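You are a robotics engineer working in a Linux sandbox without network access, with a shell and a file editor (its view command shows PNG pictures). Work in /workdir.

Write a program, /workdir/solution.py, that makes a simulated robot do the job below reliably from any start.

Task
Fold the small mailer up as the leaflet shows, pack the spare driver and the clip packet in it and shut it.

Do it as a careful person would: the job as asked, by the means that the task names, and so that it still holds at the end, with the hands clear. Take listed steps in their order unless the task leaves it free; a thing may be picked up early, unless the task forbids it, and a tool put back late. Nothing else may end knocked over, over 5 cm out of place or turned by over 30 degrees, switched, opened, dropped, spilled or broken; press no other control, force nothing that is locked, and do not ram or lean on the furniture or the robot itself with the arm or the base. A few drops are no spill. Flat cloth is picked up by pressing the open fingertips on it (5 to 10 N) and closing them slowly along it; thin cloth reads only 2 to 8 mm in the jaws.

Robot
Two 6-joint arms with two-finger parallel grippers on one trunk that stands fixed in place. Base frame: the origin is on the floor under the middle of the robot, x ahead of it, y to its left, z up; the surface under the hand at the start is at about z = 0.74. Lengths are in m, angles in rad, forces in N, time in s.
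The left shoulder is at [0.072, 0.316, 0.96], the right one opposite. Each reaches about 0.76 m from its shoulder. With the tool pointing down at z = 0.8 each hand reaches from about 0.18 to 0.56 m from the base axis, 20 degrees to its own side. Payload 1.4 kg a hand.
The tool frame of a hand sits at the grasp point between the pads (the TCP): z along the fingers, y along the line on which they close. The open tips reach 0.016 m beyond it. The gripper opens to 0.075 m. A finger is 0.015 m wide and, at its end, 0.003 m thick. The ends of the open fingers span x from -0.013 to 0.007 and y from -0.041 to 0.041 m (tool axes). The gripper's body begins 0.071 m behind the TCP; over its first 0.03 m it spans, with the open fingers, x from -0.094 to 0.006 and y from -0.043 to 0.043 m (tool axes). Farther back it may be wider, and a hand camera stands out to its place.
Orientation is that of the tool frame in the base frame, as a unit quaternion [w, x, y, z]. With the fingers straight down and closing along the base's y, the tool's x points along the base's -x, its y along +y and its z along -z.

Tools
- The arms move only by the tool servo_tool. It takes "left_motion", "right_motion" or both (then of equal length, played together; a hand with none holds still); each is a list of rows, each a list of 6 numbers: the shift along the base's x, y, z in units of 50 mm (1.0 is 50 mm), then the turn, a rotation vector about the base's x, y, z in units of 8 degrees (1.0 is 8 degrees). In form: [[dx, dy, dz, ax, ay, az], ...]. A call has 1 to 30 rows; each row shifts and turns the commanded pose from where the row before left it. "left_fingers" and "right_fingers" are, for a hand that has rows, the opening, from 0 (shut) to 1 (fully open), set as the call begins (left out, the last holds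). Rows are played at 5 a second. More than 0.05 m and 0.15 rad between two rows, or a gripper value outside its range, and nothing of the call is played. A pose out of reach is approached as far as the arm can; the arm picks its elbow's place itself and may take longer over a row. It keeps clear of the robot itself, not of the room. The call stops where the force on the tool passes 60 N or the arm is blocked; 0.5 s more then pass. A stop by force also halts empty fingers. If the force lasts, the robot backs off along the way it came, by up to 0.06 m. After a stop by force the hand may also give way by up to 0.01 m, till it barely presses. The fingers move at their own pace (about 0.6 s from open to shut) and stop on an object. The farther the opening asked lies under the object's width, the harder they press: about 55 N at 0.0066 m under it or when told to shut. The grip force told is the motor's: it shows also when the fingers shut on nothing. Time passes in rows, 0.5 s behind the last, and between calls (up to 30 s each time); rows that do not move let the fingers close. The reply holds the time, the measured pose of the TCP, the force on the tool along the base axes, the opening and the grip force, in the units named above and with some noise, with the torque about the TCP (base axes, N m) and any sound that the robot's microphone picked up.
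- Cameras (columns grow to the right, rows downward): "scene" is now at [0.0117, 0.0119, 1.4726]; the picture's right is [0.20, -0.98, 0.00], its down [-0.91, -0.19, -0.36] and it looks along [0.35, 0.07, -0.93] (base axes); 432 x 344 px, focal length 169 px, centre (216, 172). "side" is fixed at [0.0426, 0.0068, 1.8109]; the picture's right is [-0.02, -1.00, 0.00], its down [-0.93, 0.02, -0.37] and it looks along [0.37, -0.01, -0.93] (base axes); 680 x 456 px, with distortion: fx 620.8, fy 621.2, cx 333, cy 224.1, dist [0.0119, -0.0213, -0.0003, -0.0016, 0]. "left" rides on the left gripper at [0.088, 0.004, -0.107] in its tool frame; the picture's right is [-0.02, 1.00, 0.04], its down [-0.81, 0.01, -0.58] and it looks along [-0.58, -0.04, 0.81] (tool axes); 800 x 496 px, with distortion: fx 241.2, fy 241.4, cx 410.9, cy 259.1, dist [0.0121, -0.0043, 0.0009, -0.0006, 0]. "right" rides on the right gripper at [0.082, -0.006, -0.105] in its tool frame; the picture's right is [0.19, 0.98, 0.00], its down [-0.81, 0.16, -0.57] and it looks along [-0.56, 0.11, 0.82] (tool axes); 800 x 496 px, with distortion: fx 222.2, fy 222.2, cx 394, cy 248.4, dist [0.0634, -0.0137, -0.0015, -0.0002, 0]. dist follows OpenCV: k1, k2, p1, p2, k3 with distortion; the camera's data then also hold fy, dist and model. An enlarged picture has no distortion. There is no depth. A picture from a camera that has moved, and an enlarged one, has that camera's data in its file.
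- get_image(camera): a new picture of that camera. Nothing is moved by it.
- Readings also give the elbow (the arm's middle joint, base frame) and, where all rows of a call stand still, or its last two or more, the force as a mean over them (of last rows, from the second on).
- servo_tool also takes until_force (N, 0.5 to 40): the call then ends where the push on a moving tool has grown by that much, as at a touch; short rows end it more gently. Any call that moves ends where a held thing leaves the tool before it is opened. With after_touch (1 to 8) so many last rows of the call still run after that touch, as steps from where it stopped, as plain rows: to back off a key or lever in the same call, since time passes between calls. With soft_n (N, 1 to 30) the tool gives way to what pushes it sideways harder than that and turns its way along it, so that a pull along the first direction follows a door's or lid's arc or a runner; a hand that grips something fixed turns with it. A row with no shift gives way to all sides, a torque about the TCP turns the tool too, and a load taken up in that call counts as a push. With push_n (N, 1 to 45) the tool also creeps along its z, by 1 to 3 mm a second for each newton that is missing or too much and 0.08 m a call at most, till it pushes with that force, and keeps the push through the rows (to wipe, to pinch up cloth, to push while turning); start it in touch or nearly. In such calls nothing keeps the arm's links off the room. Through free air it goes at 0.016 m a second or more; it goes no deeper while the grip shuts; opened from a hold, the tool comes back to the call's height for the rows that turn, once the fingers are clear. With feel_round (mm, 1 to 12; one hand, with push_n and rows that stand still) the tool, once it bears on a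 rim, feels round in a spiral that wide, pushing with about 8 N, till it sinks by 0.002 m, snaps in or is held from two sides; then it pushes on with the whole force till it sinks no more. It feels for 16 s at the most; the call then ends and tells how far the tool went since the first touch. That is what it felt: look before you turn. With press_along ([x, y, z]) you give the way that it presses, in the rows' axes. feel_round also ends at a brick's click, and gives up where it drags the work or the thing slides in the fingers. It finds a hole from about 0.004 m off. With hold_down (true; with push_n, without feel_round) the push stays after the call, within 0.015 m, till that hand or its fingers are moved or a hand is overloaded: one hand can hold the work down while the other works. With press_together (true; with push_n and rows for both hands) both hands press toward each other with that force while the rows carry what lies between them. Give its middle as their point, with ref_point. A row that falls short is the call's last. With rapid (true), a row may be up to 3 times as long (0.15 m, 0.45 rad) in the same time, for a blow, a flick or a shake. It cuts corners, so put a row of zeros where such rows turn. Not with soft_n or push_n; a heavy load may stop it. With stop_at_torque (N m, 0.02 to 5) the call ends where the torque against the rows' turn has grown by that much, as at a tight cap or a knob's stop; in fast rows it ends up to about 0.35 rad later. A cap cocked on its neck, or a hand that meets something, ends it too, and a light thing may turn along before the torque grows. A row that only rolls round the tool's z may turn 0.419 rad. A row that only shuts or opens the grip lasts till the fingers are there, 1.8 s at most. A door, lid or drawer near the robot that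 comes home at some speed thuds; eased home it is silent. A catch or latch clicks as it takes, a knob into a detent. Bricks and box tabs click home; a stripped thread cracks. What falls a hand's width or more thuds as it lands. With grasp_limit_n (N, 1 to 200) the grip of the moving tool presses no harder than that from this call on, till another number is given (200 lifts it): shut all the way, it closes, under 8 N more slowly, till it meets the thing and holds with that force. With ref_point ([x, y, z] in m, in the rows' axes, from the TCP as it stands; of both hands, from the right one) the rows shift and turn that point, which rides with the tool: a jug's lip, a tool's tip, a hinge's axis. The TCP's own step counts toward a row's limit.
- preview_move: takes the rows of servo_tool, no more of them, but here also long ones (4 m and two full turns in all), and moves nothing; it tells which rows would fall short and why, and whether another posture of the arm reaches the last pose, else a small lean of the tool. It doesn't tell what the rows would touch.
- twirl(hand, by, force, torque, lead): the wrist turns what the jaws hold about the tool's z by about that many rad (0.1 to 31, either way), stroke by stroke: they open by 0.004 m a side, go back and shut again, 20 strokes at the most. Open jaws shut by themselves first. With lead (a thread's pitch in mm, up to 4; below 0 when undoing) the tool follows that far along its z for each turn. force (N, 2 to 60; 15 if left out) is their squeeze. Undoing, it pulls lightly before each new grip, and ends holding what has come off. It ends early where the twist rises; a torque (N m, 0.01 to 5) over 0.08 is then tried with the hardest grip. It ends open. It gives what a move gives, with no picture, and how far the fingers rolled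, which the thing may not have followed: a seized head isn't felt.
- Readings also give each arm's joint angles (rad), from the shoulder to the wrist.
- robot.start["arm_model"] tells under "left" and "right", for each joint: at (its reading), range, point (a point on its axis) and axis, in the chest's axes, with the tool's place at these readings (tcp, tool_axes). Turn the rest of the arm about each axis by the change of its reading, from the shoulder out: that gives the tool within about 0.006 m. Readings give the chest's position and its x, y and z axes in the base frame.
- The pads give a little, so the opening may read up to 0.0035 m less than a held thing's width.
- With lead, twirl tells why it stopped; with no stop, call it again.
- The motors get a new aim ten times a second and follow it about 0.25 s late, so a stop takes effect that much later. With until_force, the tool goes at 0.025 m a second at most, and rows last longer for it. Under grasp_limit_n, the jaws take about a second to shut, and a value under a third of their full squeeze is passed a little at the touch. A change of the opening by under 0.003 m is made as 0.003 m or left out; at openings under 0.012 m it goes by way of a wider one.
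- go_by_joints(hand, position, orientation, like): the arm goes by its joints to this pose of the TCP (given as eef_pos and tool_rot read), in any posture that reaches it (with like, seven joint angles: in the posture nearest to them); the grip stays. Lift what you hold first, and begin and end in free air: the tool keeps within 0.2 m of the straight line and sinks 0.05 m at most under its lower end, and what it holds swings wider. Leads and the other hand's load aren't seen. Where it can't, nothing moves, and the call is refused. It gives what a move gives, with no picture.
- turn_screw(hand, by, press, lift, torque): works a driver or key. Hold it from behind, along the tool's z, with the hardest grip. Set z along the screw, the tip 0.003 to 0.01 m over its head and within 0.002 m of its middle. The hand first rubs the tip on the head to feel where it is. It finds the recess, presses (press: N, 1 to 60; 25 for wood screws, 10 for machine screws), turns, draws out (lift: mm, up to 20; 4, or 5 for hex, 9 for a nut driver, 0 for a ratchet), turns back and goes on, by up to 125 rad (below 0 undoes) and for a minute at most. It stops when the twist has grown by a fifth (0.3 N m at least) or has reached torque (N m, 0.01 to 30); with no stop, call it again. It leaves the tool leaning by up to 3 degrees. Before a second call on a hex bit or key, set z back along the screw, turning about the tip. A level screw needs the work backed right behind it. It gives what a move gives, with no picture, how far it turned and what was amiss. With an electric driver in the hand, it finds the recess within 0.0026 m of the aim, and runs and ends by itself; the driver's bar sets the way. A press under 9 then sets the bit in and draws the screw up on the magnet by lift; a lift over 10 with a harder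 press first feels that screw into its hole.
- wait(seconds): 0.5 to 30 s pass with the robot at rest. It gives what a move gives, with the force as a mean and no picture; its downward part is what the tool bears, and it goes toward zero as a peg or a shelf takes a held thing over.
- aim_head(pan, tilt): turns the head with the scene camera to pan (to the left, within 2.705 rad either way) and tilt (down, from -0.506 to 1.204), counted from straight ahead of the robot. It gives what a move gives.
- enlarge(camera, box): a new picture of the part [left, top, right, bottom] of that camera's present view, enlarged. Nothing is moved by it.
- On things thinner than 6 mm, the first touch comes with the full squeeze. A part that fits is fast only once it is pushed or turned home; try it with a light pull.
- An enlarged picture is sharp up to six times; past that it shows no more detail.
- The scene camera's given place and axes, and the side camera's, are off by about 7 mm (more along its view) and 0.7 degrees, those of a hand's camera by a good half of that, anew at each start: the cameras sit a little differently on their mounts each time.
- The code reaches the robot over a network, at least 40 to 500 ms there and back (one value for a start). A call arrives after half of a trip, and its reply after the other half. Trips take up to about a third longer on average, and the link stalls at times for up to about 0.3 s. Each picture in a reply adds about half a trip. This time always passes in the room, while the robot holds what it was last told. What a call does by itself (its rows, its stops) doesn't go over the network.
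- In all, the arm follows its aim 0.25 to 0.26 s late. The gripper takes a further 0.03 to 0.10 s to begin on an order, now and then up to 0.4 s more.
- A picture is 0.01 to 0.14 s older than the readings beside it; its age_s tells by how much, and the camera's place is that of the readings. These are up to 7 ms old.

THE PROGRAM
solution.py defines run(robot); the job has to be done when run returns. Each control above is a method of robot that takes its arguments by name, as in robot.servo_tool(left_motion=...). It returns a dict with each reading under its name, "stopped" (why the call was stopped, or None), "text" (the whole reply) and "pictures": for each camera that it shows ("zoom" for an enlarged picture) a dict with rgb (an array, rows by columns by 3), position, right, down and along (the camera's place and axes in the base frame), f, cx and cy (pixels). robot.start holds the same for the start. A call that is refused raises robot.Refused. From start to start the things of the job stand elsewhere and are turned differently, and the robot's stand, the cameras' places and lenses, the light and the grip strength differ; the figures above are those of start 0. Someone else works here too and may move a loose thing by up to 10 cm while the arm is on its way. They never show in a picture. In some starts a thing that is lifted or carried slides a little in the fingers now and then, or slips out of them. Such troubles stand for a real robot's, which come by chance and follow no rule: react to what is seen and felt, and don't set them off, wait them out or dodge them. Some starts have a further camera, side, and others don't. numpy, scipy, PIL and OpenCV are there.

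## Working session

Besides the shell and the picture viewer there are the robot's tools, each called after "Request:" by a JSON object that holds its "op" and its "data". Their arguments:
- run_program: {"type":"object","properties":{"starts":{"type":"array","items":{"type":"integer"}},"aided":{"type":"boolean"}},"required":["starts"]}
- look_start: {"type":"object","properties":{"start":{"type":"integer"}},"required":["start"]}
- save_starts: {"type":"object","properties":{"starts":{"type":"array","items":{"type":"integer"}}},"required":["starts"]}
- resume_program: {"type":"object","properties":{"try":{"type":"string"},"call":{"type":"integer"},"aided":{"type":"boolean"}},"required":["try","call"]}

Start 0 reads:
clock: 0.0
left_eef_pos: [0.2413, 0.5991, 0.9527]
left_tool_rot: [-0.002, -0.001, 1.0, 0.005]
left_force: [0.9, 0.5, 0.0]
left_torque: [0.02, 0.02, 0.01]
left_finger_gap: 0.0749
left_finger_force: 0.0
left_joint angles: [-0.922, 0.393, 0.0, 1.461, 1.281, 1.58, -0.92]
left_elbow: [0.133, 0.3958, 1.204]
right_eef_pos: [0.3038, -0.3911, 0.9503]
right_tool_rot: [0.0, 0.001, 1.0, -0.004]
right_force: [0.2, 0.6, 0.4]
right_torque: [0.0, -0.01, 0.0]
right_finger_gap: 0.0749
right_finger_force: 0.1
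right_joint angles: [-0.302, 0.119, 0.0, 1.819, 1.203, 1.58, -0.3]
right_elbow: [0.109, -0.3149, 1.222]
chest position: [0.0001, 0.0001, 0.9601]
chest axes: [[1.0, -0.0002, 0.0], [0.0002, 1.0, 0.0], [0.0, 0.0, 1.0]]
head pan, tilt: [0.202, 1.201]
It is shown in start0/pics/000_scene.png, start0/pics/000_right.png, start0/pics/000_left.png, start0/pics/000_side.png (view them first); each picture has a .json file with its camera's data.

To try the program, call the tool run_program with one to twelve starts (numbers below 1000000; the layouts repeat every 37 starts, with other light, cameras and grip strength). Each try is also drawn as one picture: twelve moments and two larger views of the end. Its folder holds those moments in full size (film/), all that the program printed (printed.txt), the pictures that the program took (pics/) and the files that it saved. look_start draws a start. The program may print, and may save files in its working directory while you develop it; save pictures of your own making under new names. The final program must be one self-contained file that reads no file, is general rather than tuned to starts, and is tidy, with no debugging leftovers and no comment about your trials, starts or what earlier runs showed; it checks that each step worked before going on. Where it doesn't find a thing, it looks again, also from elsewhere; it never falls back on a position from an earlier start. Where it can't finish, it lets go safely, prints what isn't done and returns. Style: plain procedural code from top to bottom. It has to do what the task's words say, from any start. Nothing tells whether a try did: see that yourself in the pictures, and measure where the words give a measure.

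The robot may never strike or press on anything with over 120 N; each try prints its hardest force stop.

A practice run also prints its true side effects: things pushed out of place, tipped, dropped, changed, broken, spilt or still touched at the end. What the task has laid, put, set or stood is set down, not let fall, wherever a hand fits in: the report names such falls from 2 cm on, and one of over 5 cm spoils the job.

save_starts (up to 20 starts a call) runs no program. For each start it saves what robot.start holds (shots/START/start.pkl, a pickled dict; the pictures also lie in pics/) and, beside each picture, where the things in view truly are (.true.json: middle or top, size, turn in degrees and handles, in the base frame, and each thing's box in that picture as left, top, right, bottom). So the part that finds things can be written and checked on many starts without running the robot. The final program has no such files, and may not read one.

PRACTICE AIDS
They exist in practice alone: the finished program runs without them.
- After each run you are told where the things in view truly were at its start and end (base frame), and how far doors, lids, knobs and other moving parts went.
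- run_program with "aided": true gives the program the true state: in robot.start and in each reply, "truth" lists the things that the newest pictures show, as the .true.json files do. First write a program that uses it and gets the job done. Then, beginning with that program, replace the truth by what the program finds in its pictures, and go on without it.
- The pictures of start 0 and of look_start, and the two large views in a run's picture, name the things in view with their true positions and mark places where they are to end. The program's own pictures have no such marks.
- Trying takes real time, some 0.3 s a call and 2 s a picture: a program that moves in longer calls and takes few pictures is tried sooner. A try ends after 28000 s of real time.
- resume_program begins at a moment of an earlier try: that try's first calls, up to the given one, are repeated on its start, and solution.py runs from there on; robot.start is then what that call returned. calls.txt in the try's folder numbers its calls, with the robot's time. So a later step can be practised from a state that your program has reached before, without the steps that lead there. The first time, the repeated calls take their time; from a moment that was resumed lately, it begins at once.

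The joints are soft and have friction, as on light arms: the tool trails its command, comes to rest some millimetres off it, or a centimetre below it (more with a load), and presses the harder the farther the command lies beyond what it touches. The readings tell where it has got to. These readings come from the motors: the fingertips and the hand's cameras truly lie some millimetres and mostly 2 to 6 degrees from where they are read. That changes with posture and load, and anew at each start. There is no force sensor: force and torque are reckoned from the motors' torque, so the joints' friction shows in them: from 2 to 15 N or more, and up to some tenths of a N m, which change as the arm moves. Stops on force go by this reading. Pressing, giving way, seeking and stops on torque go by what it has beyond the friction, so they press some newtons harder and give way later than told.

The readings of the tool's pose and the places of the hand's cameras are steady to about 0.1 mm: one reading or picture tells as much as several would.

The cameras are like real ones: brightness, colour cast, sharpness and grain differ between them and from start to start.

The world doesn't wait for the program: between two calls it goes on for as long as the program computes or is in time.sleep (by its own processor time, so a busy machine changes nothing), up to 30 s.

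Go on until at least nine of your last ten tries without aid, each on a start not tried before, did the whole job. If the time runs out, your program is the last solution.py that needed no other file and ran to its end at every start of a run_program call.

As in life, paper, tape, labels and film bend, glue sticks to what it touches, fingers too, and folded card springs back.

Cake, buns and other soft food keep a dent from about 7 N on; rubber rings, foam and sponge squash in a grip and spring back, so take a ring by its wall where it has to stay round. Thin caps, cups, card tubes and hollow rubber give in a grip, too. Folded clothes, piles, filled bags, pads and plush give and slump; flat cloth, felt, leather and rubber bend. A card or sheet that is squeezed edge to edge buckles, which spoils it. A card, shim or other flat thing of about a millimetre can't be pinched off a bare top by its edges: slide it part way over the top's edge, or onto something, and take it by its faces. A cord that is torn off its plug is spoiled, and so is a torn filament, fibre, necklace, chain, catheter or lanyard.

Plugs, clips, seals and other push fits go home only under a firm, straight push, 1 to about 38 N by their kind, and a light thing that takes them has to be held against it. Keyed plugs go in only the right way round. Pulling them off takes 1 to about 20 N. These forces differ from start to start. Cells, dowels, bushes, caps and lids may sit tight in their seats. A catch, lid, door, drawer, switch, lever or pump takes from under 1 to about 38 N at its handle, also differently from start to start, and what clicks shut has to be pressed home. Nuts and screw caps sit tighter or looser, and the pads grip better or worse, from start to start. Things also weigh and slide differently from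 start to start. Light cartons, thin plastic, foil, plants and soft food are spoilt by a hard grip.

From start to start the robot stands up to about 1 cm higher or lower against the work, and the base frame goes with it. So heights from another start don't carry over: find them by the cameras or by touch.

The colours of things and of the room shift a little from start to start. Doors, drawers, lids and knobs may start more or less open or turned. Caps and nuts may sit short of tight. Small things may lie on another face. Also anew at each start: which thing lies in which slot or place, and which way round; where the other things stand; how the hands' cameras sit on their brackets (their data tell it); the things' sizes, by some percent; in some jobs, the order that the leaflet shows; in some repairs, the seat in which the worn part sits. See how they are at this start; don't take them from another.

```bash
cd /workdir; ls -laR . | head -50; cat start0/pics/*.json; nproc; free -g; python3 -V; pip list 2>/dev/null
```

```text
.:
total 16
drwxr-xr-x  4 agent agent 4096 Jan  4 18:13 .
drwxr-xr-x 22 root  root  4096 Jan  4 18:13 ..
drwxr-xr-x  2 agent agent 4096 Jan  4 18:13 pics
drwxr-xr-x  3 agent agent 4096 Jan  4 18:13 start0

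./pics:
total 8
drwxr-xr-x 2 agent agent 4096 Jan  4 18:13 .
drwxr-xr-x 4 agent agent 4096 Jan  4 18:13 ..

./start0:
total 12
drwxr-xr-x 3 agent agent 4096 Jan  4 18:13 .
drwxr-xr-x 4 agent agent 4096 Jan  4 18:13 ..
drwxr-xr-x 2 agent agent 4096 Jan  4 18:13 pics

./start0/pics:
total 1672
drwxr-xr-x 2 agent agent   4096 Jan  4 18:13 .
drwxr-xr-x 3 agent agent   4096 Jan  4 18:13 ..
-rw-r--r-- 1 agent agent    277 Jan  1  1970 000_left.json
-rw-r--r-- 1 agent agent 447212 Jan  1  1970 000_left.png
-rw-r--r-- 1 agent agent    280 Jan  1  1970 000_right.json
-rw-r--r-- 1 agent agent 589007 Jan  1  1970 000_right.png
-rw-r--r-- 1 agent agent    196 Jan  1  1970 000_scene.json
-rw-r--r-- 1 agent agent 258232 Jan  1  1970 000_scene.png
-rw-r--r-- 1 agent agent    278 Jan  1  1970 000_side.json
-rw-r--r-- 1 agent agent 384890 Jan  1  1970 000_side.png
{"position": [0.154, 0.6017, 1.0589], "right": [0.0145, 0.9994, -0.0327], "down": [0.8141, 0.0072, 0.5807], "along": [0.5805, -0.0351, -0.8135], "f": 241.2, "cx": 410.9, "cy": 259.1, "fy": 241.4, "dist": [0.0121, -0.0043, 0.0009, -0.0006, 0], "model": "radial", "age_s": 0.043}{"position": [0.2216, -0.3955, 1.0553], "right": [-0.1911, 0.9815, -0.0132], "down": [0.8081, 0.1649, 0.5655], "along": [0.5573, 0.0974, -0.8246], "f": 222.2, "cx": 394.0, "cy": 248.4, "fy": 222.2, "dist": [0.0634, -0.0137, -0.0015, -0.0002, 0], "model": "radial", "age_s": 0.015}{"position": [0.0117, 0.0119, 1.4726], "right": [0.2008, -0.9796, 0.0], "down": [-0.9131, -0.1872, -0.3624], "along": [0.355, 0.0728, -0.932], "f": 168.7, "cx": 216.0, "cy": 172.0, "age_s": 0.025}{"position": [0.0426, 0.0068, 1.8109], "right": [-0.0174, -0.9998, 0.0], "down": [-0.9304, 0.0162, -0.3661], "along": [0.366, -0.0064, -0.9306], "f": 620.8, "cx": 333.0, "cy": 224.1, "fy":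 621.2, "dist": [0.0119, -0.0213, -0.0003, -0.0016, 0], "model": "radial", "age_s": 0.073}2
               total        used        free      shared  buff/cache   available
Mem:               3           0           3           0           0           3
Swap:              0           0           0
Python 3.13.15
```

View /workdir/start0/pics/000_scene.png

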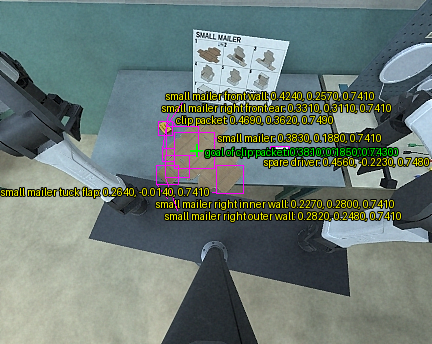

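View /workdir/start0/pics/000_side.png

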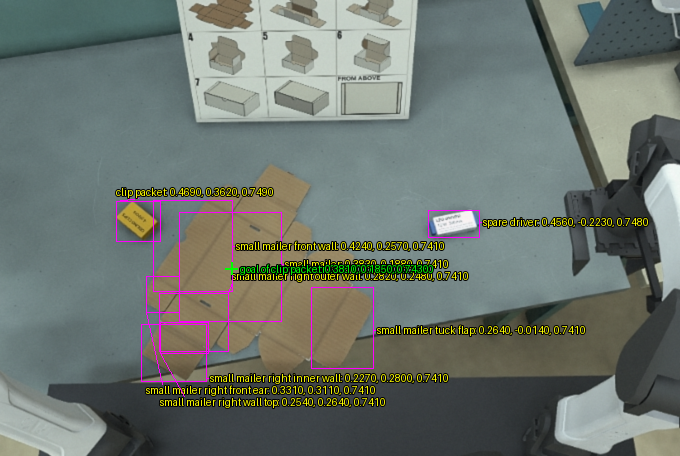

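View /workdir/start0/pics/000_right.png

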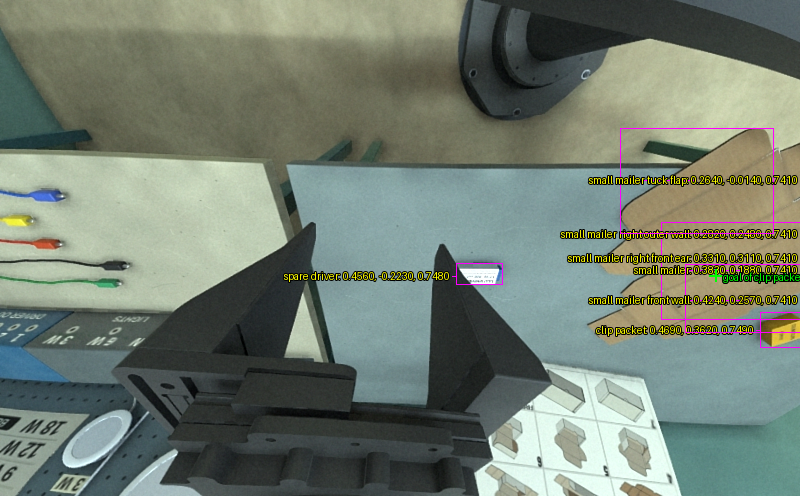

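View /workdir/start0/pics/000_left.png

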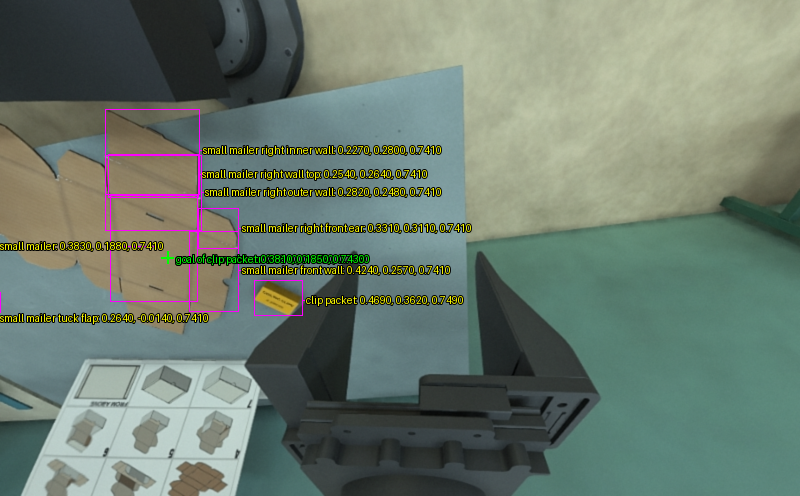

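Request:
{"op": "save_starts", "data": {"starts": [0,1,2,3,4,5,6,7,8,9,10,11,12,13,14,15,16,17,18,19]}}

```text
shots/0: start.pkl, pics/000_scene.true.json, pics/000_right.true.json, pics/000_left.true.json, pics/000_side.true.json
shots/1: start.pkl, pics/000_scene.true.json, pics/000_right.true.json, pics/000_left.true.json, pics/000_side.true.json
shots/2: start.pkl, pics/000_scene.true.json, pics/000_right.true.json, pics/000_left.true.json, pics/000_side.true.json
shots/3: start.pkl, pics/000_scene.true.json, pics/000_right.true.json, pics/000_left.true.json, pics/000_side.true.json
shots/4: start.pkl, pics/000_scene.true.json, pics/000_right.true.json, pics/000_left.true.json, pics/000_side.true.json
shots/5: start.pkl, pics/000_scene.true.json, pics/000_right.true.json, pics/000_left.true.json, pics/000_side.true.json
shots/6: start.pkl, pics/000_scene.true.json, pics/000_right.true.json, pics/000_left.true.json, pics/000_side.true.json
shots/7: start.pkl, pics/000_scene.true.json, pics/000_right.true.json, pics/000_left.true.json, pics/000_side.true.json
shots/8: start.pkl, pics/000_scene.true.json, pics/000_right.true.json, pics/000_left.true.json, pics/000_side.true.json
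shots/9: start.pkl, pics/000_scene.true.json, pics/000_right.true.json, pics/000_left.true.json, pics/000_side.true.json
shots/10: start.pkl, pics/000_scene.true.json, pics/000_right.true.json, pics/000_left.true.json, pics/000_side.true.json
shots/11: start.pkl, pics/000_scene.true.json, pics/000_right.true.json, pics/000_left.true.json, pics/000_side.true.json
shots/12: start.pkl, pics/000_scene.true.json, pics/000_right.true.json, pics/000_left.true.json, pics/000_side.true.json
shots/13: start.pkl, pics/000_scene.true.json, pics/000_right.true.json, pics/000_left.true.json, pics/000_side.true.json
shots/14: start.pkl, pics/000_scene.true.json, pics/000_right.true.json, pics/000_left.true.json, pics/000_side.true.json
shots/15: start.pkl, pics/000_scene.true.json, pics/000_right.true.json, pics/000_left.true.json, pics/000_side.true.json
shots/16: start.pkl, pics/000_scene.true.json, pics/000_right.true.json, pics/000_left.true.json, pics/000_side.true.json
shots/17: start.pkl, pics/000_scene.true.json, pics/000_right.true.json, pics/000_left.true.json, pics/000_side.true.json
shots/18: start.pkl, pics/000_scene.true.json, pics/000_right.true.json, pics/000_left.true.json, pics/000_side.true.json
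shots/19: start.pkl, pics/000_scene.true.json, pics/000_right.true.json, pics/000_left.true.json, pics/000_side.true.json
```

```bash
cd /workdir; ls -R shots/0 shots/1; cat shots/0/pics/*side*.true.json; python3 -c "
import pickle
d=pickle.load(open('shots/0/start.pkl','rb'))
for k,v in d.items():
    if k!='pictures': print(k,':',v)
"; python3 -c "import mujoco"; python3 -c "import matplotlib"; python3 -c "import cv2,scipy,numpy;print(cv2.__version__,scipy.__version__,numpy.__version__)"; which gcc g++ cc
```

```text
shots/0:
pics
start.pkl

shots/0/pics:
000_left.json
000_left.png
000_left.true.json
000_right.json
000_right.png
000_right.true.json
000_scene.json
000_scene.png
000_scene.true.json
000_side.json
000_side.png
000_side.true.json

shots/1:
pics
start.pkl

shots/1/pics:
000_left.json
000_left.png
000_left.true.json
000_right.json
000_right.png
000_right.true.json
000_scene.json
000_scene.png
000_scene.true.json
000_side.json
000_side.png
000_side.true.json
{"time_s": 0.0, "things": [{"name": "small mailer", "centre": [0.383, 0.188, 0.741], "size": [0.176, 0.103, 0.003], "yaw": 150.0, "tilt": 0, "foot_top_z": [0.74, 0.743], "box": [179, 212, 281, 321]}, {"name": "spare driver", "centre": [0.456, -0.223, 0.748], "size": [0.09, 0.035, 0.017], "yaw": -79.0, "tilt": 0, "foot_top_z": [0.74, 0.757], "box": [428, 210, 479, 237]}, {"name": "small mailer inside", "top": [0.381, 0.185, 0.743], "size": [0.132, 0.076], "yaw": 150.0}, {"name": "clip packet", "centre": [0.469, 0.362, 0.749], "size": [0.065, 0.042, 0.017], "yaw": 50.0, "tilt": 0, "foot_top_z": [0.74, 0.757], "box": [116, 201, 160, 241]}, {"name": "small mailer right front ear", "centre": [0.331, 0.311, 0.741], "handles": [[0.314, 0.316, 0.741]], "moves": "turns", "axis": [0.51, 0.86, 0.0], "pivot": [0.351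, 0.301, 0.741], "now": -0.0, "shut_open": [90.0, 0.0], "box": [146, 276, 179, 312]}, {"name": "small mailer right inner wall", "centre": [0.227, 0.28, 0.741], "handles": [[0.209, 0.29, 0.741]], "moves": "turns", "axis": [0.51, 0.86, 0.0], "pivot": [0.251, 0.266, 0.741], "now": -0.0, "shut_open": [90.0, 0.0], "box": [141, 324, 206, 381]}, {"name": "small mailer right wall top", "centre": [0.254, 0.264, 0.741], "moves": "turns", "axis": [0.51, 0.86, 0.0], "pivot": [0.257, 0.262, 0.741], "now": -0.0, "shut_open": [90.0, 0.0], "box": [160, 322, 208, 353]}, {"name": "small mailer right outer wall", "centre": [0.282, 0.248, 0.741], "moves": "turns", "axis": [0.51, 0.86, 0.0], "pivot": [0.307, 0.233, 0.741], "now": -0.0, "shut_open": [90.0, 0.0], "box": [159, 293, 228, 351]}, {"name": "small mailer tuck flap", "centre": [0.264, -0.014, 0.741], "handles": [[0.255, -0.029, 0.741]], "moves": "turns", "axis": [-0.86, 0.51, 0.0], "pivot": [0.277, 0.008, 0.741], "now": -0.0, "shut_open": [90.0, 0.0], "box": [311, 287, 373, 368]}, {"name": "small mailer front wall", "centre": [0.424, 0.257, 0.741], "moves": "turns", "axis": [0.86, -0.51, 0.0], "pivot": [0.409, 0.232, 0.741], "now": 0.0, "shut_open": [90.0, 0.0], "box": [153, 200, 232, 291]}]}stopped : None
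text : clock: 0.0
left_eef_pos: [0.2413, 0.5991, 0.9527]
left_tool_rot: [-0.002, -0.001, 1.0, 0.005]
left_force: [0.9, 0.5, 0.0]
left_torque: [0.02, 0.02, 0.01]
left_finger_gap: 0.0749
left_finger_force: 0.0
left_joint angles: [-0.922, 0.393, 0.0, 1.461, 1.281, 1.58, -0.92]
left_elbow: [0.133, 0.3958, 1.204]
right_eef_pos: [0.3038, -0.3911, 0.9503]
right_tool_rot: [0.0, 0.001, 1.0, -0.004]
right_force: [0.2, 0.6, 0.4]
right_torque: [0.0, -0.01, 0.0]
right_finger_gap: 0.0749
right_finger_force: 0.1
right_joint angles: [-0.302, 0.119, 0.0, 1.819, 1.203, 1.58, -0.3]
right_elbow: [0.109, -0.3149, 1.222]
chest position: [0.0001, 0.0001, 0.9601]
chest axes: [[1.0, -0.0002, 0.0], [0.0002, 1.0, 0.0], [0.0, 0.0, 1.0]]
head pan, tilt: [0.202, 1.201]
clock : 0.0
left_eef_pos : [0.2413, 0.5991, 0.9527]
left_tool_rot : [-0.002, -0.001, 1.0, 0.005]
left_force : [0.9, 0.5, 0.0]
left_torque : [0.02, 0.02, 0.01]
left_finger_gap : 0.0749
left_finger_force : 0.0
left_joint angles : [-0.922, 0.393, 0.0, 1.461, 1.281, 1.58, -0.92]
left_elbow : [0.133, 0.3958, 1.204]
right_eef_pos : [0.3038, -0.3911, 0.9503]
right_tool_rot : [0.0, 0.001, 1.0, -0.004]
right_force : [0.2, 0.6, 0.4]
right_torque : [0.0, -0.01, 0.0]
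right_finger_gap : 0.0749
right_finger_force : 0.1
right_joint angles : [-0.302, 0.119, 0.0, 1.819, 1.203, 1.58, -0.3]
right_elbow : [0.109, -0.3149, 1.222]
chest position : [0.0001, 0.0001, 0.9601]
chest axes : [[1.0, -0.0002, 0.0], [0.0002, 1.0, 0.0], [0.0, 0.0, 1.0]]
head pan, tilt : [0.202, 1.201]
arm_model : {'left': {'at': [-0.92118, 0.39305, 0.0, 1.46154, 1.2809, 1.5797, -0.91926], 'range': [[-2.58309, 3.01942], [-1.53589, 2.05949], [0.0, 0.0], [0.03491, 3.05433], [-1.53589, 1.53589], [0.03491, 3.10669], [-2.05949, 2.05949]], 'point': [[0.06, 0.3, -0.0409], [0.0721, 0.3159, 0.0], [0.0721, 0.3159, 0.0], [0.1333, 0.3964, 0.2439], [0.2857, 0.5971, 0.2329], [0.3098, 0.6289, 0.1591], [0.2858, 0.5979, 0.1236]], 'axis': [[0.0, 0.0, -1.0], [-0.7964, 0.6048, 0.0], [0.0, 0.0, 0.0], [-0.7964, 0.6048, 0.0], [-0.7964, 0.6048, 0.0], [0.6048, 0.7964, 0.0061], [0.0034, -0.0102, 0.9999]], 'slides': [False, False, False, False, False, False, False], 'tcp': [0.2414, 0.5991, -0.0073], 'tool_axes': [[-1.0, -0.0021, 0.0034], [-0.0021, 0.9999, 0.0102], [-0.0034, 0.0102, -0.9999]]}, 'right': {'at': [-0.30124, 0.11798, 0.0, 1.81916, 1.20201, 1.58005, -0.29967], 'range': [[-2.58309, 3.01942], [-1.53589, 2.05949], [0.0, 0.0], [0.03491, 3.05433], [-1.53589, 1.53589], [0.03491, 3.10669], [-2.05949, 2.05949]], 'point': [[0.06, -0.3, -0.0409], [0.0791, -0.3059, 0.0], [0.0791, -0.3059, 0.0], [0.1088, -0.3151, 0.2622], [0.3478, -0.3894, 0.2304], [0.3856, -0.4012, 0.1565], [0.3479, -0.3898, 0.1211]], 'axis': [[0.0, 0.0, 1.0], [0.2967, 0.955, 0.0], [0.0, 0.0, 0.0], [0.2967, 0.955, 0.0], [0.2967, 0.955, 0.0], [-0.955, 0.2967, -0.0024], [-0.0004, -0.0096, -1.0]], 'slides': [False, False, False, False, False, False, False], 'tcp': [0.3039, -0.391, -0.0098], 'tool_axes': [[-1.0, 0.0016, 0.0004], [0.0016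, 1.0, -0.0096], [-0.0004, -0.0096, -1.0]]}}
4.12.0 1.16.1 2.3.5Traceback (most recent call last):
  File "<string>", line 1, in <module>
    import matplotlib
ModuleNotFoundError: No module named 'matplotlib'
which: no gcc in (/usr/local/sbin:/usr/local/bin:/usr/sbin:/usr/bin:/sbin:/bin)
which: no g++ in (/usr/local/sbin:/usr/local/bin:/usr/sbin:/usr/bin:/sbin:/bin)
which: no cc in (/usr/local/sbin:/usr/local/bin:/usr/sbin:/usr/bin:/sbin:/bin)
```

Request:
{"op": "save_starts", "data": {"starts": [20,21,22,23,24,25,26,27,28,29,30,31,32,33,34,35,36]}}

```text
shots/20: start.pkl, pics/000_scene.true.json, pics/000_right.true.json, pics/000_left.true.json, pics/000_side.true.json
shots/21: start.pkl, pics/000_scene.true.json, pics/000_right.true.json, pics/000_left.true.json, pics/000_side.true.json
shots/22: start.pkl, pics/000_scene.true.json, pics/000_right.true.json, pics/000_left.true.json, pics/000_side.true.json
shots/23: start.pkl, pics/000_scene.true.json, pics/000_right.true.json, pics/000_left.true.json, pics/000_side.true.json
shots/24: start.pkl, pics/000_scene.true.json, pics/000_right.true.json, pics/000_left.true.json, pics/000_side.true.json
shots/25: start.pkl, pics/000_scene.true.json, pics/000_right.true.json, pics/000_left.true.json, pics/000_side.true.json
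shots/26: start.pkl, pics/000_scene.true.json, pics/000_right.true.json, pics/000_left.true.json, pics/000_side.true.json
shots/27: start.pkl, pics/000_scene.true.json, pics/000_right.true.json, pics/000_left.true.json, pics/000_side.true.json
shots/28: start.pkl, pics/000_scene.true.json, pics/000_right.true.json, pics/000_left.true.json, pics/000_side.true.json
shots/29: start.pkl, pics/000_scene.true.json, pics/000_right.true.json, pics/000_left.true.json, pics/000_side.true.json
shots/30: start.pkl, pics/000_scene.true.json, pics/000_right.true.json, pics/000_left.true.json, pics/000_side.true.json
shots/31: start.pkl, pics/000_scene.true.json, pics/000_right.true.json, pics/000_left.true.json, pics/000_side.true.json
shots/32: start.pkl, pics/000_scene.true.json, pics/000_right.true.json, pics/000_left.true.json, pics/000_side.true.json
shots/33: start.pkl, pics/000_scene.true.json, pics/000_right.true.json, pics/000_left.true.json, pics/000_side.true.json
shots/34: start.pkl, pics/000_scene.true.json, pics/000_right.true.json, pics/000_left.true.json, pics/000_side.true.json
shots/35: start.pkl, pics/000_scene.true.json, pics/000_right.true.json, pics/000_left.true.json, pics/000_side.true.json
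shots/36: start.pkl, pics/000_scene.true.json, pics/000_right.true.json, pics/000_left.true.json, pics/000_side.true.json
```

```bash
cd /workdir; python3 -c "import mujoco; print(mujoco.__version__)"; python3 -c "
import json,glob
for s in range(20):
    T={}
    for f in glob.glob(f'shots/{s}/pics/*.true.json'):
        for t in json.load(open(f))['things']: T[t['name']]=t
    if s==0:
        for k in T: print(T[k])
    print(s,[ (k,T[k].get('centre',T[k].get('top')),T[k]['size'],T[k]['yaw']) for k in T if 'size' in T[k]])
    print('   ',sorted(T))
"
```

```text
3.10.0
{'name': 'small mailer', 'centre': [0.383, 0.188, 0.741], 'size': [0.176, 0.103, 0.003], 'yaw': 150.0, 'tilt': 0, 'foot_top_z': [0.74, 0.743], 'box': [110, 195, 197, 301]}
{'name': 'spare driver', 'centre': [0.456, -0.223, 0.748], 'size': [0.09, 0.035, 0.017], 'yaw': -79.0, 'tilt': 0, 'foot_top_z': [0.74, 0.757]}
{'name': 'small mailer inside', 'top': [0.381, 0.185, 0.743], 'size': [0.132, 0.076], 'yaw': 150.0}
{'name': 'clip packet', 'centre': [0.469, 0.362, 0.749], 'size': [0.065, 0.042, 0.017], 'yaw': 50.0, 'tilt': 0, 'foot_top_z': [0.74, 0.757], 'box': [254, 280, 302, 315]}
{'name': 'small mailer right front ear', 'centre': [0.331, 0.311, 0.741], 'handles': [[0.314, 0.316, 0.741]], 'moves': 'turns', 'axis': [0.51, 0.86, 0.0], 'pivot': [0.351, 0.301, 0.741], 'now': -0.0, 'shut_open': [90.0, 0.0], 'box': [198, 208, 238, 248]}
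{'name': 'small mailer right inner wall', 'centre': [0.227, 0.28, 0.741], 'handles': [[0.209, 0.29, 0.741]], 'moves': 'turns', 'axis': [0.51, 0.86, 0.0], 'pivot': [0.251, 0.266, 0.741], 'now': -0.0, 'shut_open': [90.0, 0.0], 'box': [105, 109, 199, 194]}
{'name': 'small mailer right wall top', 'centre': [0.254, 0.264, 0.741], 'moves': 'turns', 'axis': [0.51, 0.86, 0.0], 'pivot': [0.257, 0.262, 0.741], 'now': -0.0, 'shut_open': [90.0, 0.0], 'box': [108, 154, 198, 197]}
{'name': 'small mailer right outer wall', 'centre': [0.282, 0.248, 0.741], 'moves': 'turns', 'axis': [0.51, 0.86, 0.0], 'pivot': [0.307, 0.233, 0.741], 'now': -0.0, 'shut_open': [90.0, 0.0], 'box': [105, 155, 201, 230]}
{'name': 'small mailer tuck flap', 'centre': [0.264, -0.014, 0.741], 'handles': [[0.255, -0.029, 0.741]], 'moves': 'turns', 'axis': [-0.86, 0.51, 0.0], 'pivot': [0.277, 0.008, 0.741], 'now': -0.0, 'shut_open': [90.0, 0.0], 'box': [-18, 196, -2, 231]}
{'name': 'small mailer front wall', 'centre': [0.424, 0.257, 0.741], 'moves': 'turns', 'axis': [0.86, -0.51, 0.0], 'pivot': [0.409, 0.232, 0.741], 'now': 0.0, 'shut_open': [90.0, 0.0], 'box': [189, 231, 238, 311]}
0 [('small mailer', [0.383, 0.188, 0.741], [0.176, 0.103, 0.003], 150.0), ('spare driver', [0.456, -0.223, 0.748], [0.09, 0.035, 0.017], -79.0), ('small mailer inside', [0.381, 0.185, 0.743], [0.132, 0.076], 150.0), ('clip packet', [0.469, 0.362, 0.749], [0.065, 0.042, 0.017], 50.0)]
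    ['clip packet', 'small mailer', 'small mailer front wall', 'small mailer inside', 'small mailer right front ear', 'small mailer right inner wall', 'small mailer right outer wall', 'small mailer right wall top', 'small mailer tuck flap', 'spare driver']
1 [('small mailer', [0.487, -0.094, 0.75], [0.176, 0.103, 0.003], 32.0), ('spare driver', [0.335, 0.222, 0.758], [0.089, 0.034, 0.019], 110.0), ('small mailer inside', [0.485, -0.091, 0.751], [0.132, 0.076], 32.0), ('clip packet', [0.334, -0.402, 0.756], [0.069, 0.044, 0.016], -163.0)]
    ['clip packet', 'small mailer', 'small mailer back wall', 'small mailer front wall', 'small mailer inside', 'small mailer left back ear', 'small mailer left front ear', 'small mailer left inner wall', 'small mailer left lid wing', 'small mailer left outer wall', 'small mailer left wall top', 'small mailer lid', 'small mailer right back ear', 'small mailer right lid wing', 'small mailer tuck flap', 'spare driver']
2 [('small mailer', [0.415, -0.206, 0.749], [0.176, 0.103, 0.003], -147.0), ('spare driver', [0.423, -0.486, 0.757], [0.089, 0.034, 0.019], -98.0), ('small mailer inside', [0.417, -0.21, 0.75], [0.132, 0.076], -147.0), ('clip packet', [0.427, 0.168, 0.755], [0.065, 0.042, 0.015], -52.0)]
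    ['clip packet', 'small mailer', 'small mailer back wall', 'small mailer front wall', 'small mailer inside', 'small mailer left front ear', 'small mailer left lid wing', 'small mailer lid', 'small mailer right back ear', 'small mailer right front ear', 'small mailer right inner wall', 'small mailer right lid wing', 'small mailer right outer wall', 'small mailer right wall top', 'small mailer tuck flap', 'spare driver']
3 [('small mailer', [0.515, -0.053, 0.74], [0.176, 0.103, 0.003], 86.0), ('spare driver', [0.337, -0.386, 0.747], [0.099, 0.038, 0.017], -141.0), ('small mailer inside', [0.511, -0.052, 0.741], [0.132, 0.076], 86.0), ('clip packet', [0.39, 0.242, 0.746], [0.068, 0.044, 0.016], -104.0)]
    ['clip packet', 'small mailer', 'small mailer back wall', 'small mailer inside', 'small mailer left back ear', 'small mailer left front ear', 'small mailer left inner wall', 'small mailer left lid wing', 'small mailer left outer wall', 'small mailer left wall top', 'small mailer lid', 'small mailer right back ear', 'small mailer right lid wing', 'small mailer right outer wall', 'small mailer tuck flap', 'spare driver']
4 [('small mailer', [0.402, -0.185, 0.742], [0.176, 0.103, 0.003], -54.0), ('spare driver', [0.361, -0.467, 0.75], [0.096, 0.037, 0.019], -83.0), ('small mailer inside', [0.405, -0.182, 0.744], [0.132, 0.076], -54.0), ('clip packet', [0.482, 0.179, 0.749], [0.067, 0.043, 0.017], 145.0)]
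    ['clip packet', 'small mailer', 'small mailer back wall', 'small mailer front wall', 'small mailer inside', 'small mailer left back ear', 'small mailer left front ear', 'small mailer left inner wall', 'small mailer left lid wing', 'small mailer left outer wall', 'small mailer left wall top', 'small mailer lid', 'small mailer right back ear', 'small mailer right front ear', 'small mailer tuck flap', 'spare driver']
5 [('small mailer', [0.435, -0.036, 0.733], [0.176, 0.103, 0.003], -44.0), ('spare driver', [0.468, 0.259, 0.741], [0.098, 0.037, 0.019], -120.0), ('small mailer inside', [0.438, -0.033, 0.735], [0.132, 0.076], -44.0), ('clip packet', [0.382, -0.317, 0.74], [0.072, 0.046, 0.016], -62.0)]
    ['clip packet', 'small mailer', 'small mailer inside', 'small mailer left inner wall', 'small mailer left lid wing', 'spare driver']
6 [('small mailer', [0.466, 0.007, 0.746], [0.176, 0.103, 0.003], -107.0), ('spare driver', [0.401, -0.362, 0.754], [0.094, 0.036, 0.019], 126.0), ('small mailer inside', [0.47, 0.006, 0.748], [0.132, 0.076], -107.0), ('clip packet', [0.589, 0.258, 0.753], [0.075, 0.048, 0.017], -145.0)]
    ['clip packet', 'small mailer', 'small mailer back wall', 'small mailer front wall', 'small mailer inside', 'small mailer left back ear', 'small mailer left front ear', 'small mailer left outer wall', 'small mailer lid', 'small mailer right back ear', 'small mailer right front ear', 'small mailer right inner wall', 'small mailer right lid wing', 'small mailer right outer wall', 'small mailer right wall top', 'spare driver']
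7 [('small mailer', [0.49, -0.122, 0.75], [0.176, 0.103, 0.003], -44.0), ('spare driver', [0.542, 0.173, 0.758], [0.101, 0.039, 0.018], 103.0), ('small mailer inside', [0.493, -0.119, 0.751], [0.132, 0.076], -44.0), ('clip packet', [0.635, -0.465, 0.757], [0.07, 0.045, 0.017], 70.0)]
    ['clip packet', 'small mailer', 'small mailer front wall', 'small mailer inside', 'small mailer right front ear', 'spare driver']
8 [('small mailer', [0.478, -0.088, 0.734], [0.176, 0.103, 0.003], -138.0), ('spare driver', [0.463, 0.114, 0.742], [0.101, 0.039, 0.019], 4.0), ('small mailer inside', [0.481, -0.091, 0.736], [0.132, 0.076], -138.0), ('clip packet', [0.426, -0.367, 0.741], [0.071, 0.046, 0.016], 9.0)]
    ['clip packet', 'small mailer', 'small mailer inside', 'small mailer right inner wall', 'small mailer right lid wing', 'spare driver']
9 [('small mailer', [0.406, -0.111, 0.748], [0.176, 0.103, 0.003], -132.0), ('spare driver', [0.494, 0.174, 0.756], [0.098, 0.038, 0.017], 178.0), ('small mailer inside', [0.409, -0.114, 0.75], [0.132, 0.076], -132.0), ('clip packet', [0.29, -0.359, 0.755], [0.074, 0.047, 0.015], 121.0)]
    ['clip packet', 'small mailer', 'small mailer back wall', 'small mailer front wall', 'small mailer inside', 'small mailer left back ear', 'small mailer left lid wing', 'small mailer lid', 'small mailer right back ear', 'small mailer right front ear', 'small mailer right inner wall', 'small mailer right lid wing', 'small mailer right outer wall', 'small mailer right wall top', 'small mailer tuck flap', 'spare driver']
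10 [('small mailer', [0.472, 0.005, 0.75], [0.176, 0.103, 0.003], -173.0), ('spare driver', [0.275, -0.428, 0.757], [0.088, 0.034, 0.017], -165.0), ('small mailer inside', [0.472, 0.001, 0.752], [0.132, 0.076], -173.0), ('clip packet', [0.412, 0.313, 0.757], [0.065, 0.042, 0.016], -170.0)]
    ['clip packet', 'small mailer', 'small mailer back wall', 'small mailer front wall', 'small mailer inside', 'small mailer left back ear', 'small mailer left lid wing', 'small mailer lid', 'small mailer right back ear', 'small mailer right front ear', 'small mailer right inner wall', 'small mailer right lid wing', 'small mailer right outer wall', 'small mailer right wall top', 'small mailer tuck flap', 'spare driver']
11 [('small mailer', [0.394, -0.047, 0.742], [0.176, 0.103, 0.003], -161.0), ('spare driver', [0.296, 0.189, 0.751], [0.088, 0.034, 0.019], 77.0), ('small mailer inside', [0.395, -0.051, 0.744], [0.132, 0.076], -161.0), ('clip packet', [0.537, -0.315, 0.749], [0.066, 0.042, 0.016], 159.0)]
    ['clip packet', 'small mailer', 'small mailer back wall', 'small mailer front wall', 'small mailer inside', 'small mailer left back ear', 'small mailer left front ear', 'small mailer left inner wall', 'small mailer left outer wall', 'small mailer left wall top', 'small mailer right back ear', 'small mailer right front ear', 'small mailer right inner wall', 'small mailer right outer wall', 'small mailer right wall top', 'spare driver']
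12 [('small mailer', [0.486, -0.1, 0.735], [0.176, 0.103, 0.003], -125.0), ('spare driver', [0.507, 0.117, 0.743], [0.092, 0.035, 0.019], -176.0), ('small mailer inside', [0.489, -0.102, 0.736], [0.132, 0.076], -125.0), ('clip packet', [0.495, -0.42, 0.741], [0.066, 0.042, 0.016], -133.0)]
    ['clip packet', 'small mailer', 'small mailer inside', 'small mailer right inner wall', 'small mailer right outer wall', 'small mailer right wall top', 'spare driver']
13 [('small mailer', [0.436, -0.203, 0.743], [0.176, 0.103, 0.003], -32.0), ('spare driver', [0.572, 0.225, 0.75], [0.094, 0.036, 0.017], -55.0), ('small mailer inside', [0.438, -0.199, 0.745], [0.132, 0.076], -32.0), ('clip packet', [0.344, -0.399, 0.75], [0.07, 0.045, 0.017], 53.0)]
    ['clip packet', 'small mailer', 'small mailer back wall', 'small mailer front wall', 'small mailer inside', 'small mailer left back ear', 'small mailer left front ear', 'small mailer left inner wall', 'small mailer left lid wing', 'small mailer left outer wall', 'small mailer left wall top', 'small mailer right back ear', 'small mailer right front ear', 'small mailer right outer wall', 'small mailer right wall top', 'spare driver']
14 [('small mailer', [0.47, -0.174, 0.742], [0.176, 0.103, 0.003], 15.0), ('spare driver', [0.607, 0.267, 0.75], [0.097, 0.037, 0.018], -141.0), ('small mailer inside', [0.469, -0.17, 0.743], [0.132, 0.076], 15.0), ('clip packet', [0.373, -0.358, 0.748], [0.071, 0.045, 0.015], -50.0)]
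    ['clip packet', 'small mailer', 'small mailer back wall', 'small mailer front wall', 'small mailer inside', 'small mailer left back ear', 'small mailer left front ear', 'small mailer left inner wall', 'small mailer left lid wing', 'small mailer left outer wall', 'small mailer left wall top', 'small mailer lid', 'small mailer right back ear', 'small mailer right front ear', 'small mailer right outer wall', 'spare driver']
15 [('small mailer', [0.492, -0.145, 0.745], [0.176, 0.103, 0.003], -14.0), ('spare driver', [0.545, 0.166, 0.752], [0.09, 0.034, 0.017], -102.0), ('small mailer inside', [0.493, -0.141, 0.747], [0.132, 0.076], -14.0), ('clip packet', [0.325, -0.495, 0.752], [0.07, 0.045, 0.015], -72.0)]
    ['clip packet', 'small mailer', 'small mailer back wall', 'small mailer front wall', 'small mailer inside', 'small mailer left back ear', 'small mailer left front ear', 'small mailer left inner wall', 'small mailer left lid wing', 'small mailer left outer wall', 'small mailer left wall top', 'small mailer lid', 'small mailer right front ear', 'small mailer right outer wall', 'small mailer right wall top', 'spare driver']
16 [('small mailer', [0.461, 0.066, 0.735], [0.176, 0.103, 0.003], -69.0), ('spare driver', [0.463, -0.136, 0.742], [0.087, 0.033, 0.018], -58.0), ('small mailer inside', [0.464, 0.067, 0.736], [0.132, 0.076], -69.0), ('clip packet', [0.419, 0.393, 0.741], [0.067, 0.043, 0.016], 6.0)]
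    ['clip packet', 'small mailer', 'small mailer back wall', 'small mailer front wall', 'small mailer inside', 'small mailer left back ear', 'small mailer left front ear', 'small mailer left inner wall', 'small mailer left lid wing', 'small mailer left outer wall', 'small mailer left wall top', 'small mailer lid', 'small mailer right front ear', 'small mailer right outer wall', 'small mailer right wall top', 'spare driver']
17 [('small mailer', [0.412, 0.213, 0.741], [0.176, 0.103, 0.003], -150.0), ('spare driver', [0.349, 0.432, 0.749], [0.088, 0.034, 0.019], -123.0), ('small mailer inside', [0.414, 0.21, 0.743], [0.132, 0.076], -150.0), ('clip packet', [0.568, -0.057, 0.747], [0.072, 0.046, 0.015], 170.0)]
    ['clip packet', 'small mailer', 'small mailer back wall', 'small mailer front wall', 'small mailer inside', 'small mailer left back ear', 'small mailer left front ear', 'small mailer left outer wall', 'small mailer left wall top', 'small mailer right back ear', 'small mailer right front ear', 'small mailer right inner wall', 'small mailer right lid wing', 'small mailer right outer wall', 'small mailer right wall top', 'spare driver']
18 [('small mailer', [0.373, -0.157, 0.737], [0.176, 0.103, 0.003], -128.0), ('spare driver', [0.605, 0.11, 0.744], [0.096, 0.037, 0.017], -27.0), ('small mailer inside', [0.376, -0.159, 0.739], [0.132, 0.076], -128.0), ('clip packet', [0.411, -0.434, 0.744], [0.065, 0.042, 0.016], -12.0)]
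    ['clip packet', 'small mailer', 'small mailer back wall', 'small mailer front wall', 'small mailer inside', 'small mailer left back ear', 'small mailer left front ear', 'small mailer left outer wall', 'small mailer lid', 'small mailer right back ear', 'small mailer right front ear', 'small mailer right inner wall', 'small mailer right lid wing', 'small mailer right outer wall', 'small mailer right wall top', 'spare driver']
19 [('small mailer', [0.495, -0.195, 0.733], [0.176, 0.103, 0.003], 19.0), ('spare driver', [0.36, 0.255, 0.741], [0.099, 0.038, 0.018], -1.0), ('small mailer inside', [0.493, -0.191, 0.735], [0.132, 0.076], 19.0), ('clip packet', [0.475, -0.425, 0.74], [0.075, 0.049, 0.015], -102.0)]
    ['clip packet', 'small mailer', 'small mailer back wall', 'small mailer front wall', 'small mailer inside', 'small mailer left back ear', 'small mailer left front ear', 'small mailer left inner wall', 'small mailer left lid wing', 'small mailer left outer wall', 'small mailer left wall top', 'small mailer lid', 'small mailer right back ear', 'small mailer right lid wing', 'small mailer tuck flap', 'spare driver']
```

```bash
cd /workdir; mkdir -p dev v; python3 -c "
import json,glob,os,pickle,numpy as np
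from PIL import Image, ImageDraw
for s in range(20,37):
    T={}
    for f in glob.glob(f'shots/{s}/pics/*.true.json'):
        for t in json.load(open(f))['things']: T[t['name']]=t
    print(s,[ (k,T[k].get('centre',T[k].get('top')),T[k]['size'],T[k]['yaw']) for k in T if 'size' in T[k] and 'inside' not in k])
for b in range(3):
    im=Image.new('RGB',(4*480,3*322))
    for i in range(12):
        s=b*12+i
        d=pickle.load(open(f'shots/{s}/start.pkl','rb'))
        a=Image.fromarray(d['pictures']['side']['rgb']).resize((480,322))
        ImageDraw.Draw(a).text((5,5),str(s),fill='red')
        im.paste(a,(i%4*480,i//4*322))
    im.save(f'v/side{b}.png')
d=pickle.load(open(f'shots/1/start.pkl','rb'))
Image.fromarray(d['pictures']['side']['rgb']).resize((1360,912),Image.LANCZOS).save('v/a.png')
print(d['pictures']['side'].keys())
"
```

```text
20 [('small mailer', [0.418, 0.142, 0.75], [0.176, 0.103, 0.003], 161.0), ('spare driver', [0.455, 0.47, 0.757], [0.101, 0.039, 0.017], 93.0), ('clip packet', [0.531, -0.124, 0.756], [0.073, 0.047, 0.015], 68.0)]
21 [('small mailer', [0.456, 0.018, 0.736], [0.176, 0.103, 0.003], 168.0), ('spare driver', [0.387, 0.263, 0.744], [0.091, 0.035, 0.018], -144.0), ('clip packet', [0.439, -0.353, 0.742], [0.067, 0.043, 0.015], -158.0)]
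22 [('small mailer', [0.309, 0.252, 0.735], [0.176, 0.103, 0.003], -129.0), ('spare driver', [0.242, 0.45, 0.742], [0.092, 0.035, 0.017], -38.0), ('clip packet', [0.574, -0.064, 0.74], [0.07, 0.045, 0.015], 6.0)]
23 [('small mailer', [0.407, -0.047, 0.748], [0.176, 0.103, 0.003], -174.0), ('spare driver', [0.331, 0.207, 0.756], [0.094, 0.036, 0.019], 139.0), ('clip packet', [0.406, -0.408, 0.754], [0.073, 0.047, 0.015], -168.0)]
24 [('small mailer', [0.38, 0.135, 0.744], [0.176, 0.103, 0.003], 162.0), ('spare driver', [0.429, -0.276, 0.751], [0.098, 0.038, 0.018], -61.0), ('clip packet', [0.565, 0.34, 0.751], [0.073, 0.047, 0.017], -135.0)]
25 [('small mailer', [0.531, 0.122, 0.733], [0.176, 0.103, 0.003], 17.0), ('spare driver', [0.545, -0.057, 0.742], [0.089, 0.034, 0.019], -150.0), ('clip packet', [0.412, 0.477, 0.74], [0.071, 0.046, 0.016], -145.0)]
26 [('small mailer', [0.437, 0.1, 0.733], [0.176, 0.103, 0.003], -47.0), ('spare driver', [0.337, 0.443, 0.741], [0.096, 0.037, 0.018], 37.0), ('clip packet', [0.443, -0.21, 0.739], [0.072, 0.046, 0.015], 56.0)]
27 [('small mailer', [0.47, -0.133, 0.747], [0.176, 0.103, 0.003], 60.0), ('spare driver', [0.411, 0.245, 0.754], [0.093, 0.035, 0.017], -112.0), ('clip packet', [0.311, -0.319, 0.754], [0.073, 0.047, 0.016], 124.0)]
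28 [('small mailer', [0.394, -0.126, 0.742], [0.176, 0.103, 0.003], -129.0), ('spare driver', [0.479, 0.165, 0.749], [0.096, 0.037, 0.017], 175.0), ('clip packet', [0.327, -0.348, 0.748], [0.073, 0.047, 0.015], -76.0)]
29 [('small mailer', [0.477, -0.031, 0.745], [0.176, 0.103, 0.003], -97.0), ('spare driver', [0.568, -0.335, 0.752], [0.092, 0.035, 0.019], 127.0), ('clip packet', [0.356, 0.294, 0.751], [0.075, 0.048, 0.017], -99.0)]
30 [('small mailer', [0.332, -0.027, 0.742], [0.176, 0.103, 0.003], -72.0), ('spare driver', [0.397, 0.271, 0.749], [0.099, 0.038, 0.017], -4.0), ('clip packet', [0.438, -0.305, 0.749], [0.075, 0.048, 0.017], 51.0)]
31 [('small mailer', [0.442, -0.066, 0.747], [0.176, 0.103, 0.003], -103.0), ('spare driver', [0.384, 0.377, 0.754], [0.091, 0.035, 0.017], -57.0), ('clip packet', [0.483, -0.384, 0.753], [0.07, 0.045, 0.015], -95.0)]
32 [('small mailer', [0.373, -0.055, 0.74], [0.176, 0.103, 0.003], -32.0), ('spare driver', [0.244, 0.314, 0.748], [0.093, 0.036, 0.019], 162.0), ('clip packet', [0.496, -0.361, 0.747], [0.065, 0.042, 0.017], -90.0)]
33 [('small mailer', [0.463, -0.103, 0.751], [0.176, 0.103, 0.003], 138.0), ('spare driver', [0.517, -0.371, 0.759], [0.094, 0.036, 0.018], -140.0), ('clip packet', [0.43, 0.157, 0.758], [0.066, 0.043, 0.016], 5.0)]
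34 [('small mailer', [0.457, -0.079, 0.737], [0.176, 0.103, 0.003], 38.0), ('spare driver', [0.515, 0.268, 0.744], [0.099, 0.038, 0.018], -76.0), ('clip packet', [0.361, -0.307, 0.743], [0.069, 0.044, 0.016], -32.0)]
35 [('small mailer', [0.504, 0.011, 0.733], [0.176, 0.103, 0.003], 109.0), ('spare driver', [0.578, -0.269, 0.741], [0.094, 0.036, 0.019], -138.0), ('clip packet', [0.379, 0.263, 0.739], [0.071, 0.046, 0.016], -113.0)]
36 [('small mailer', [0.525, 0.038, 0.743], [0.176, 0.103, 0.003], 127.0), ('spare driver', [0.521, 0.315, 0.75], [0.097, 0.037, 0.017], -170.0), ('clip packet', [0.635, -0.21, 0.75], [0.07, 0.045, 0.016], 171.0)]
dict_keys(['position', 'right', 'down', 'along', 'f', 'cx', 'cy', 'fy', 'dist', 'model', 'age_s', 'rgb'])
```

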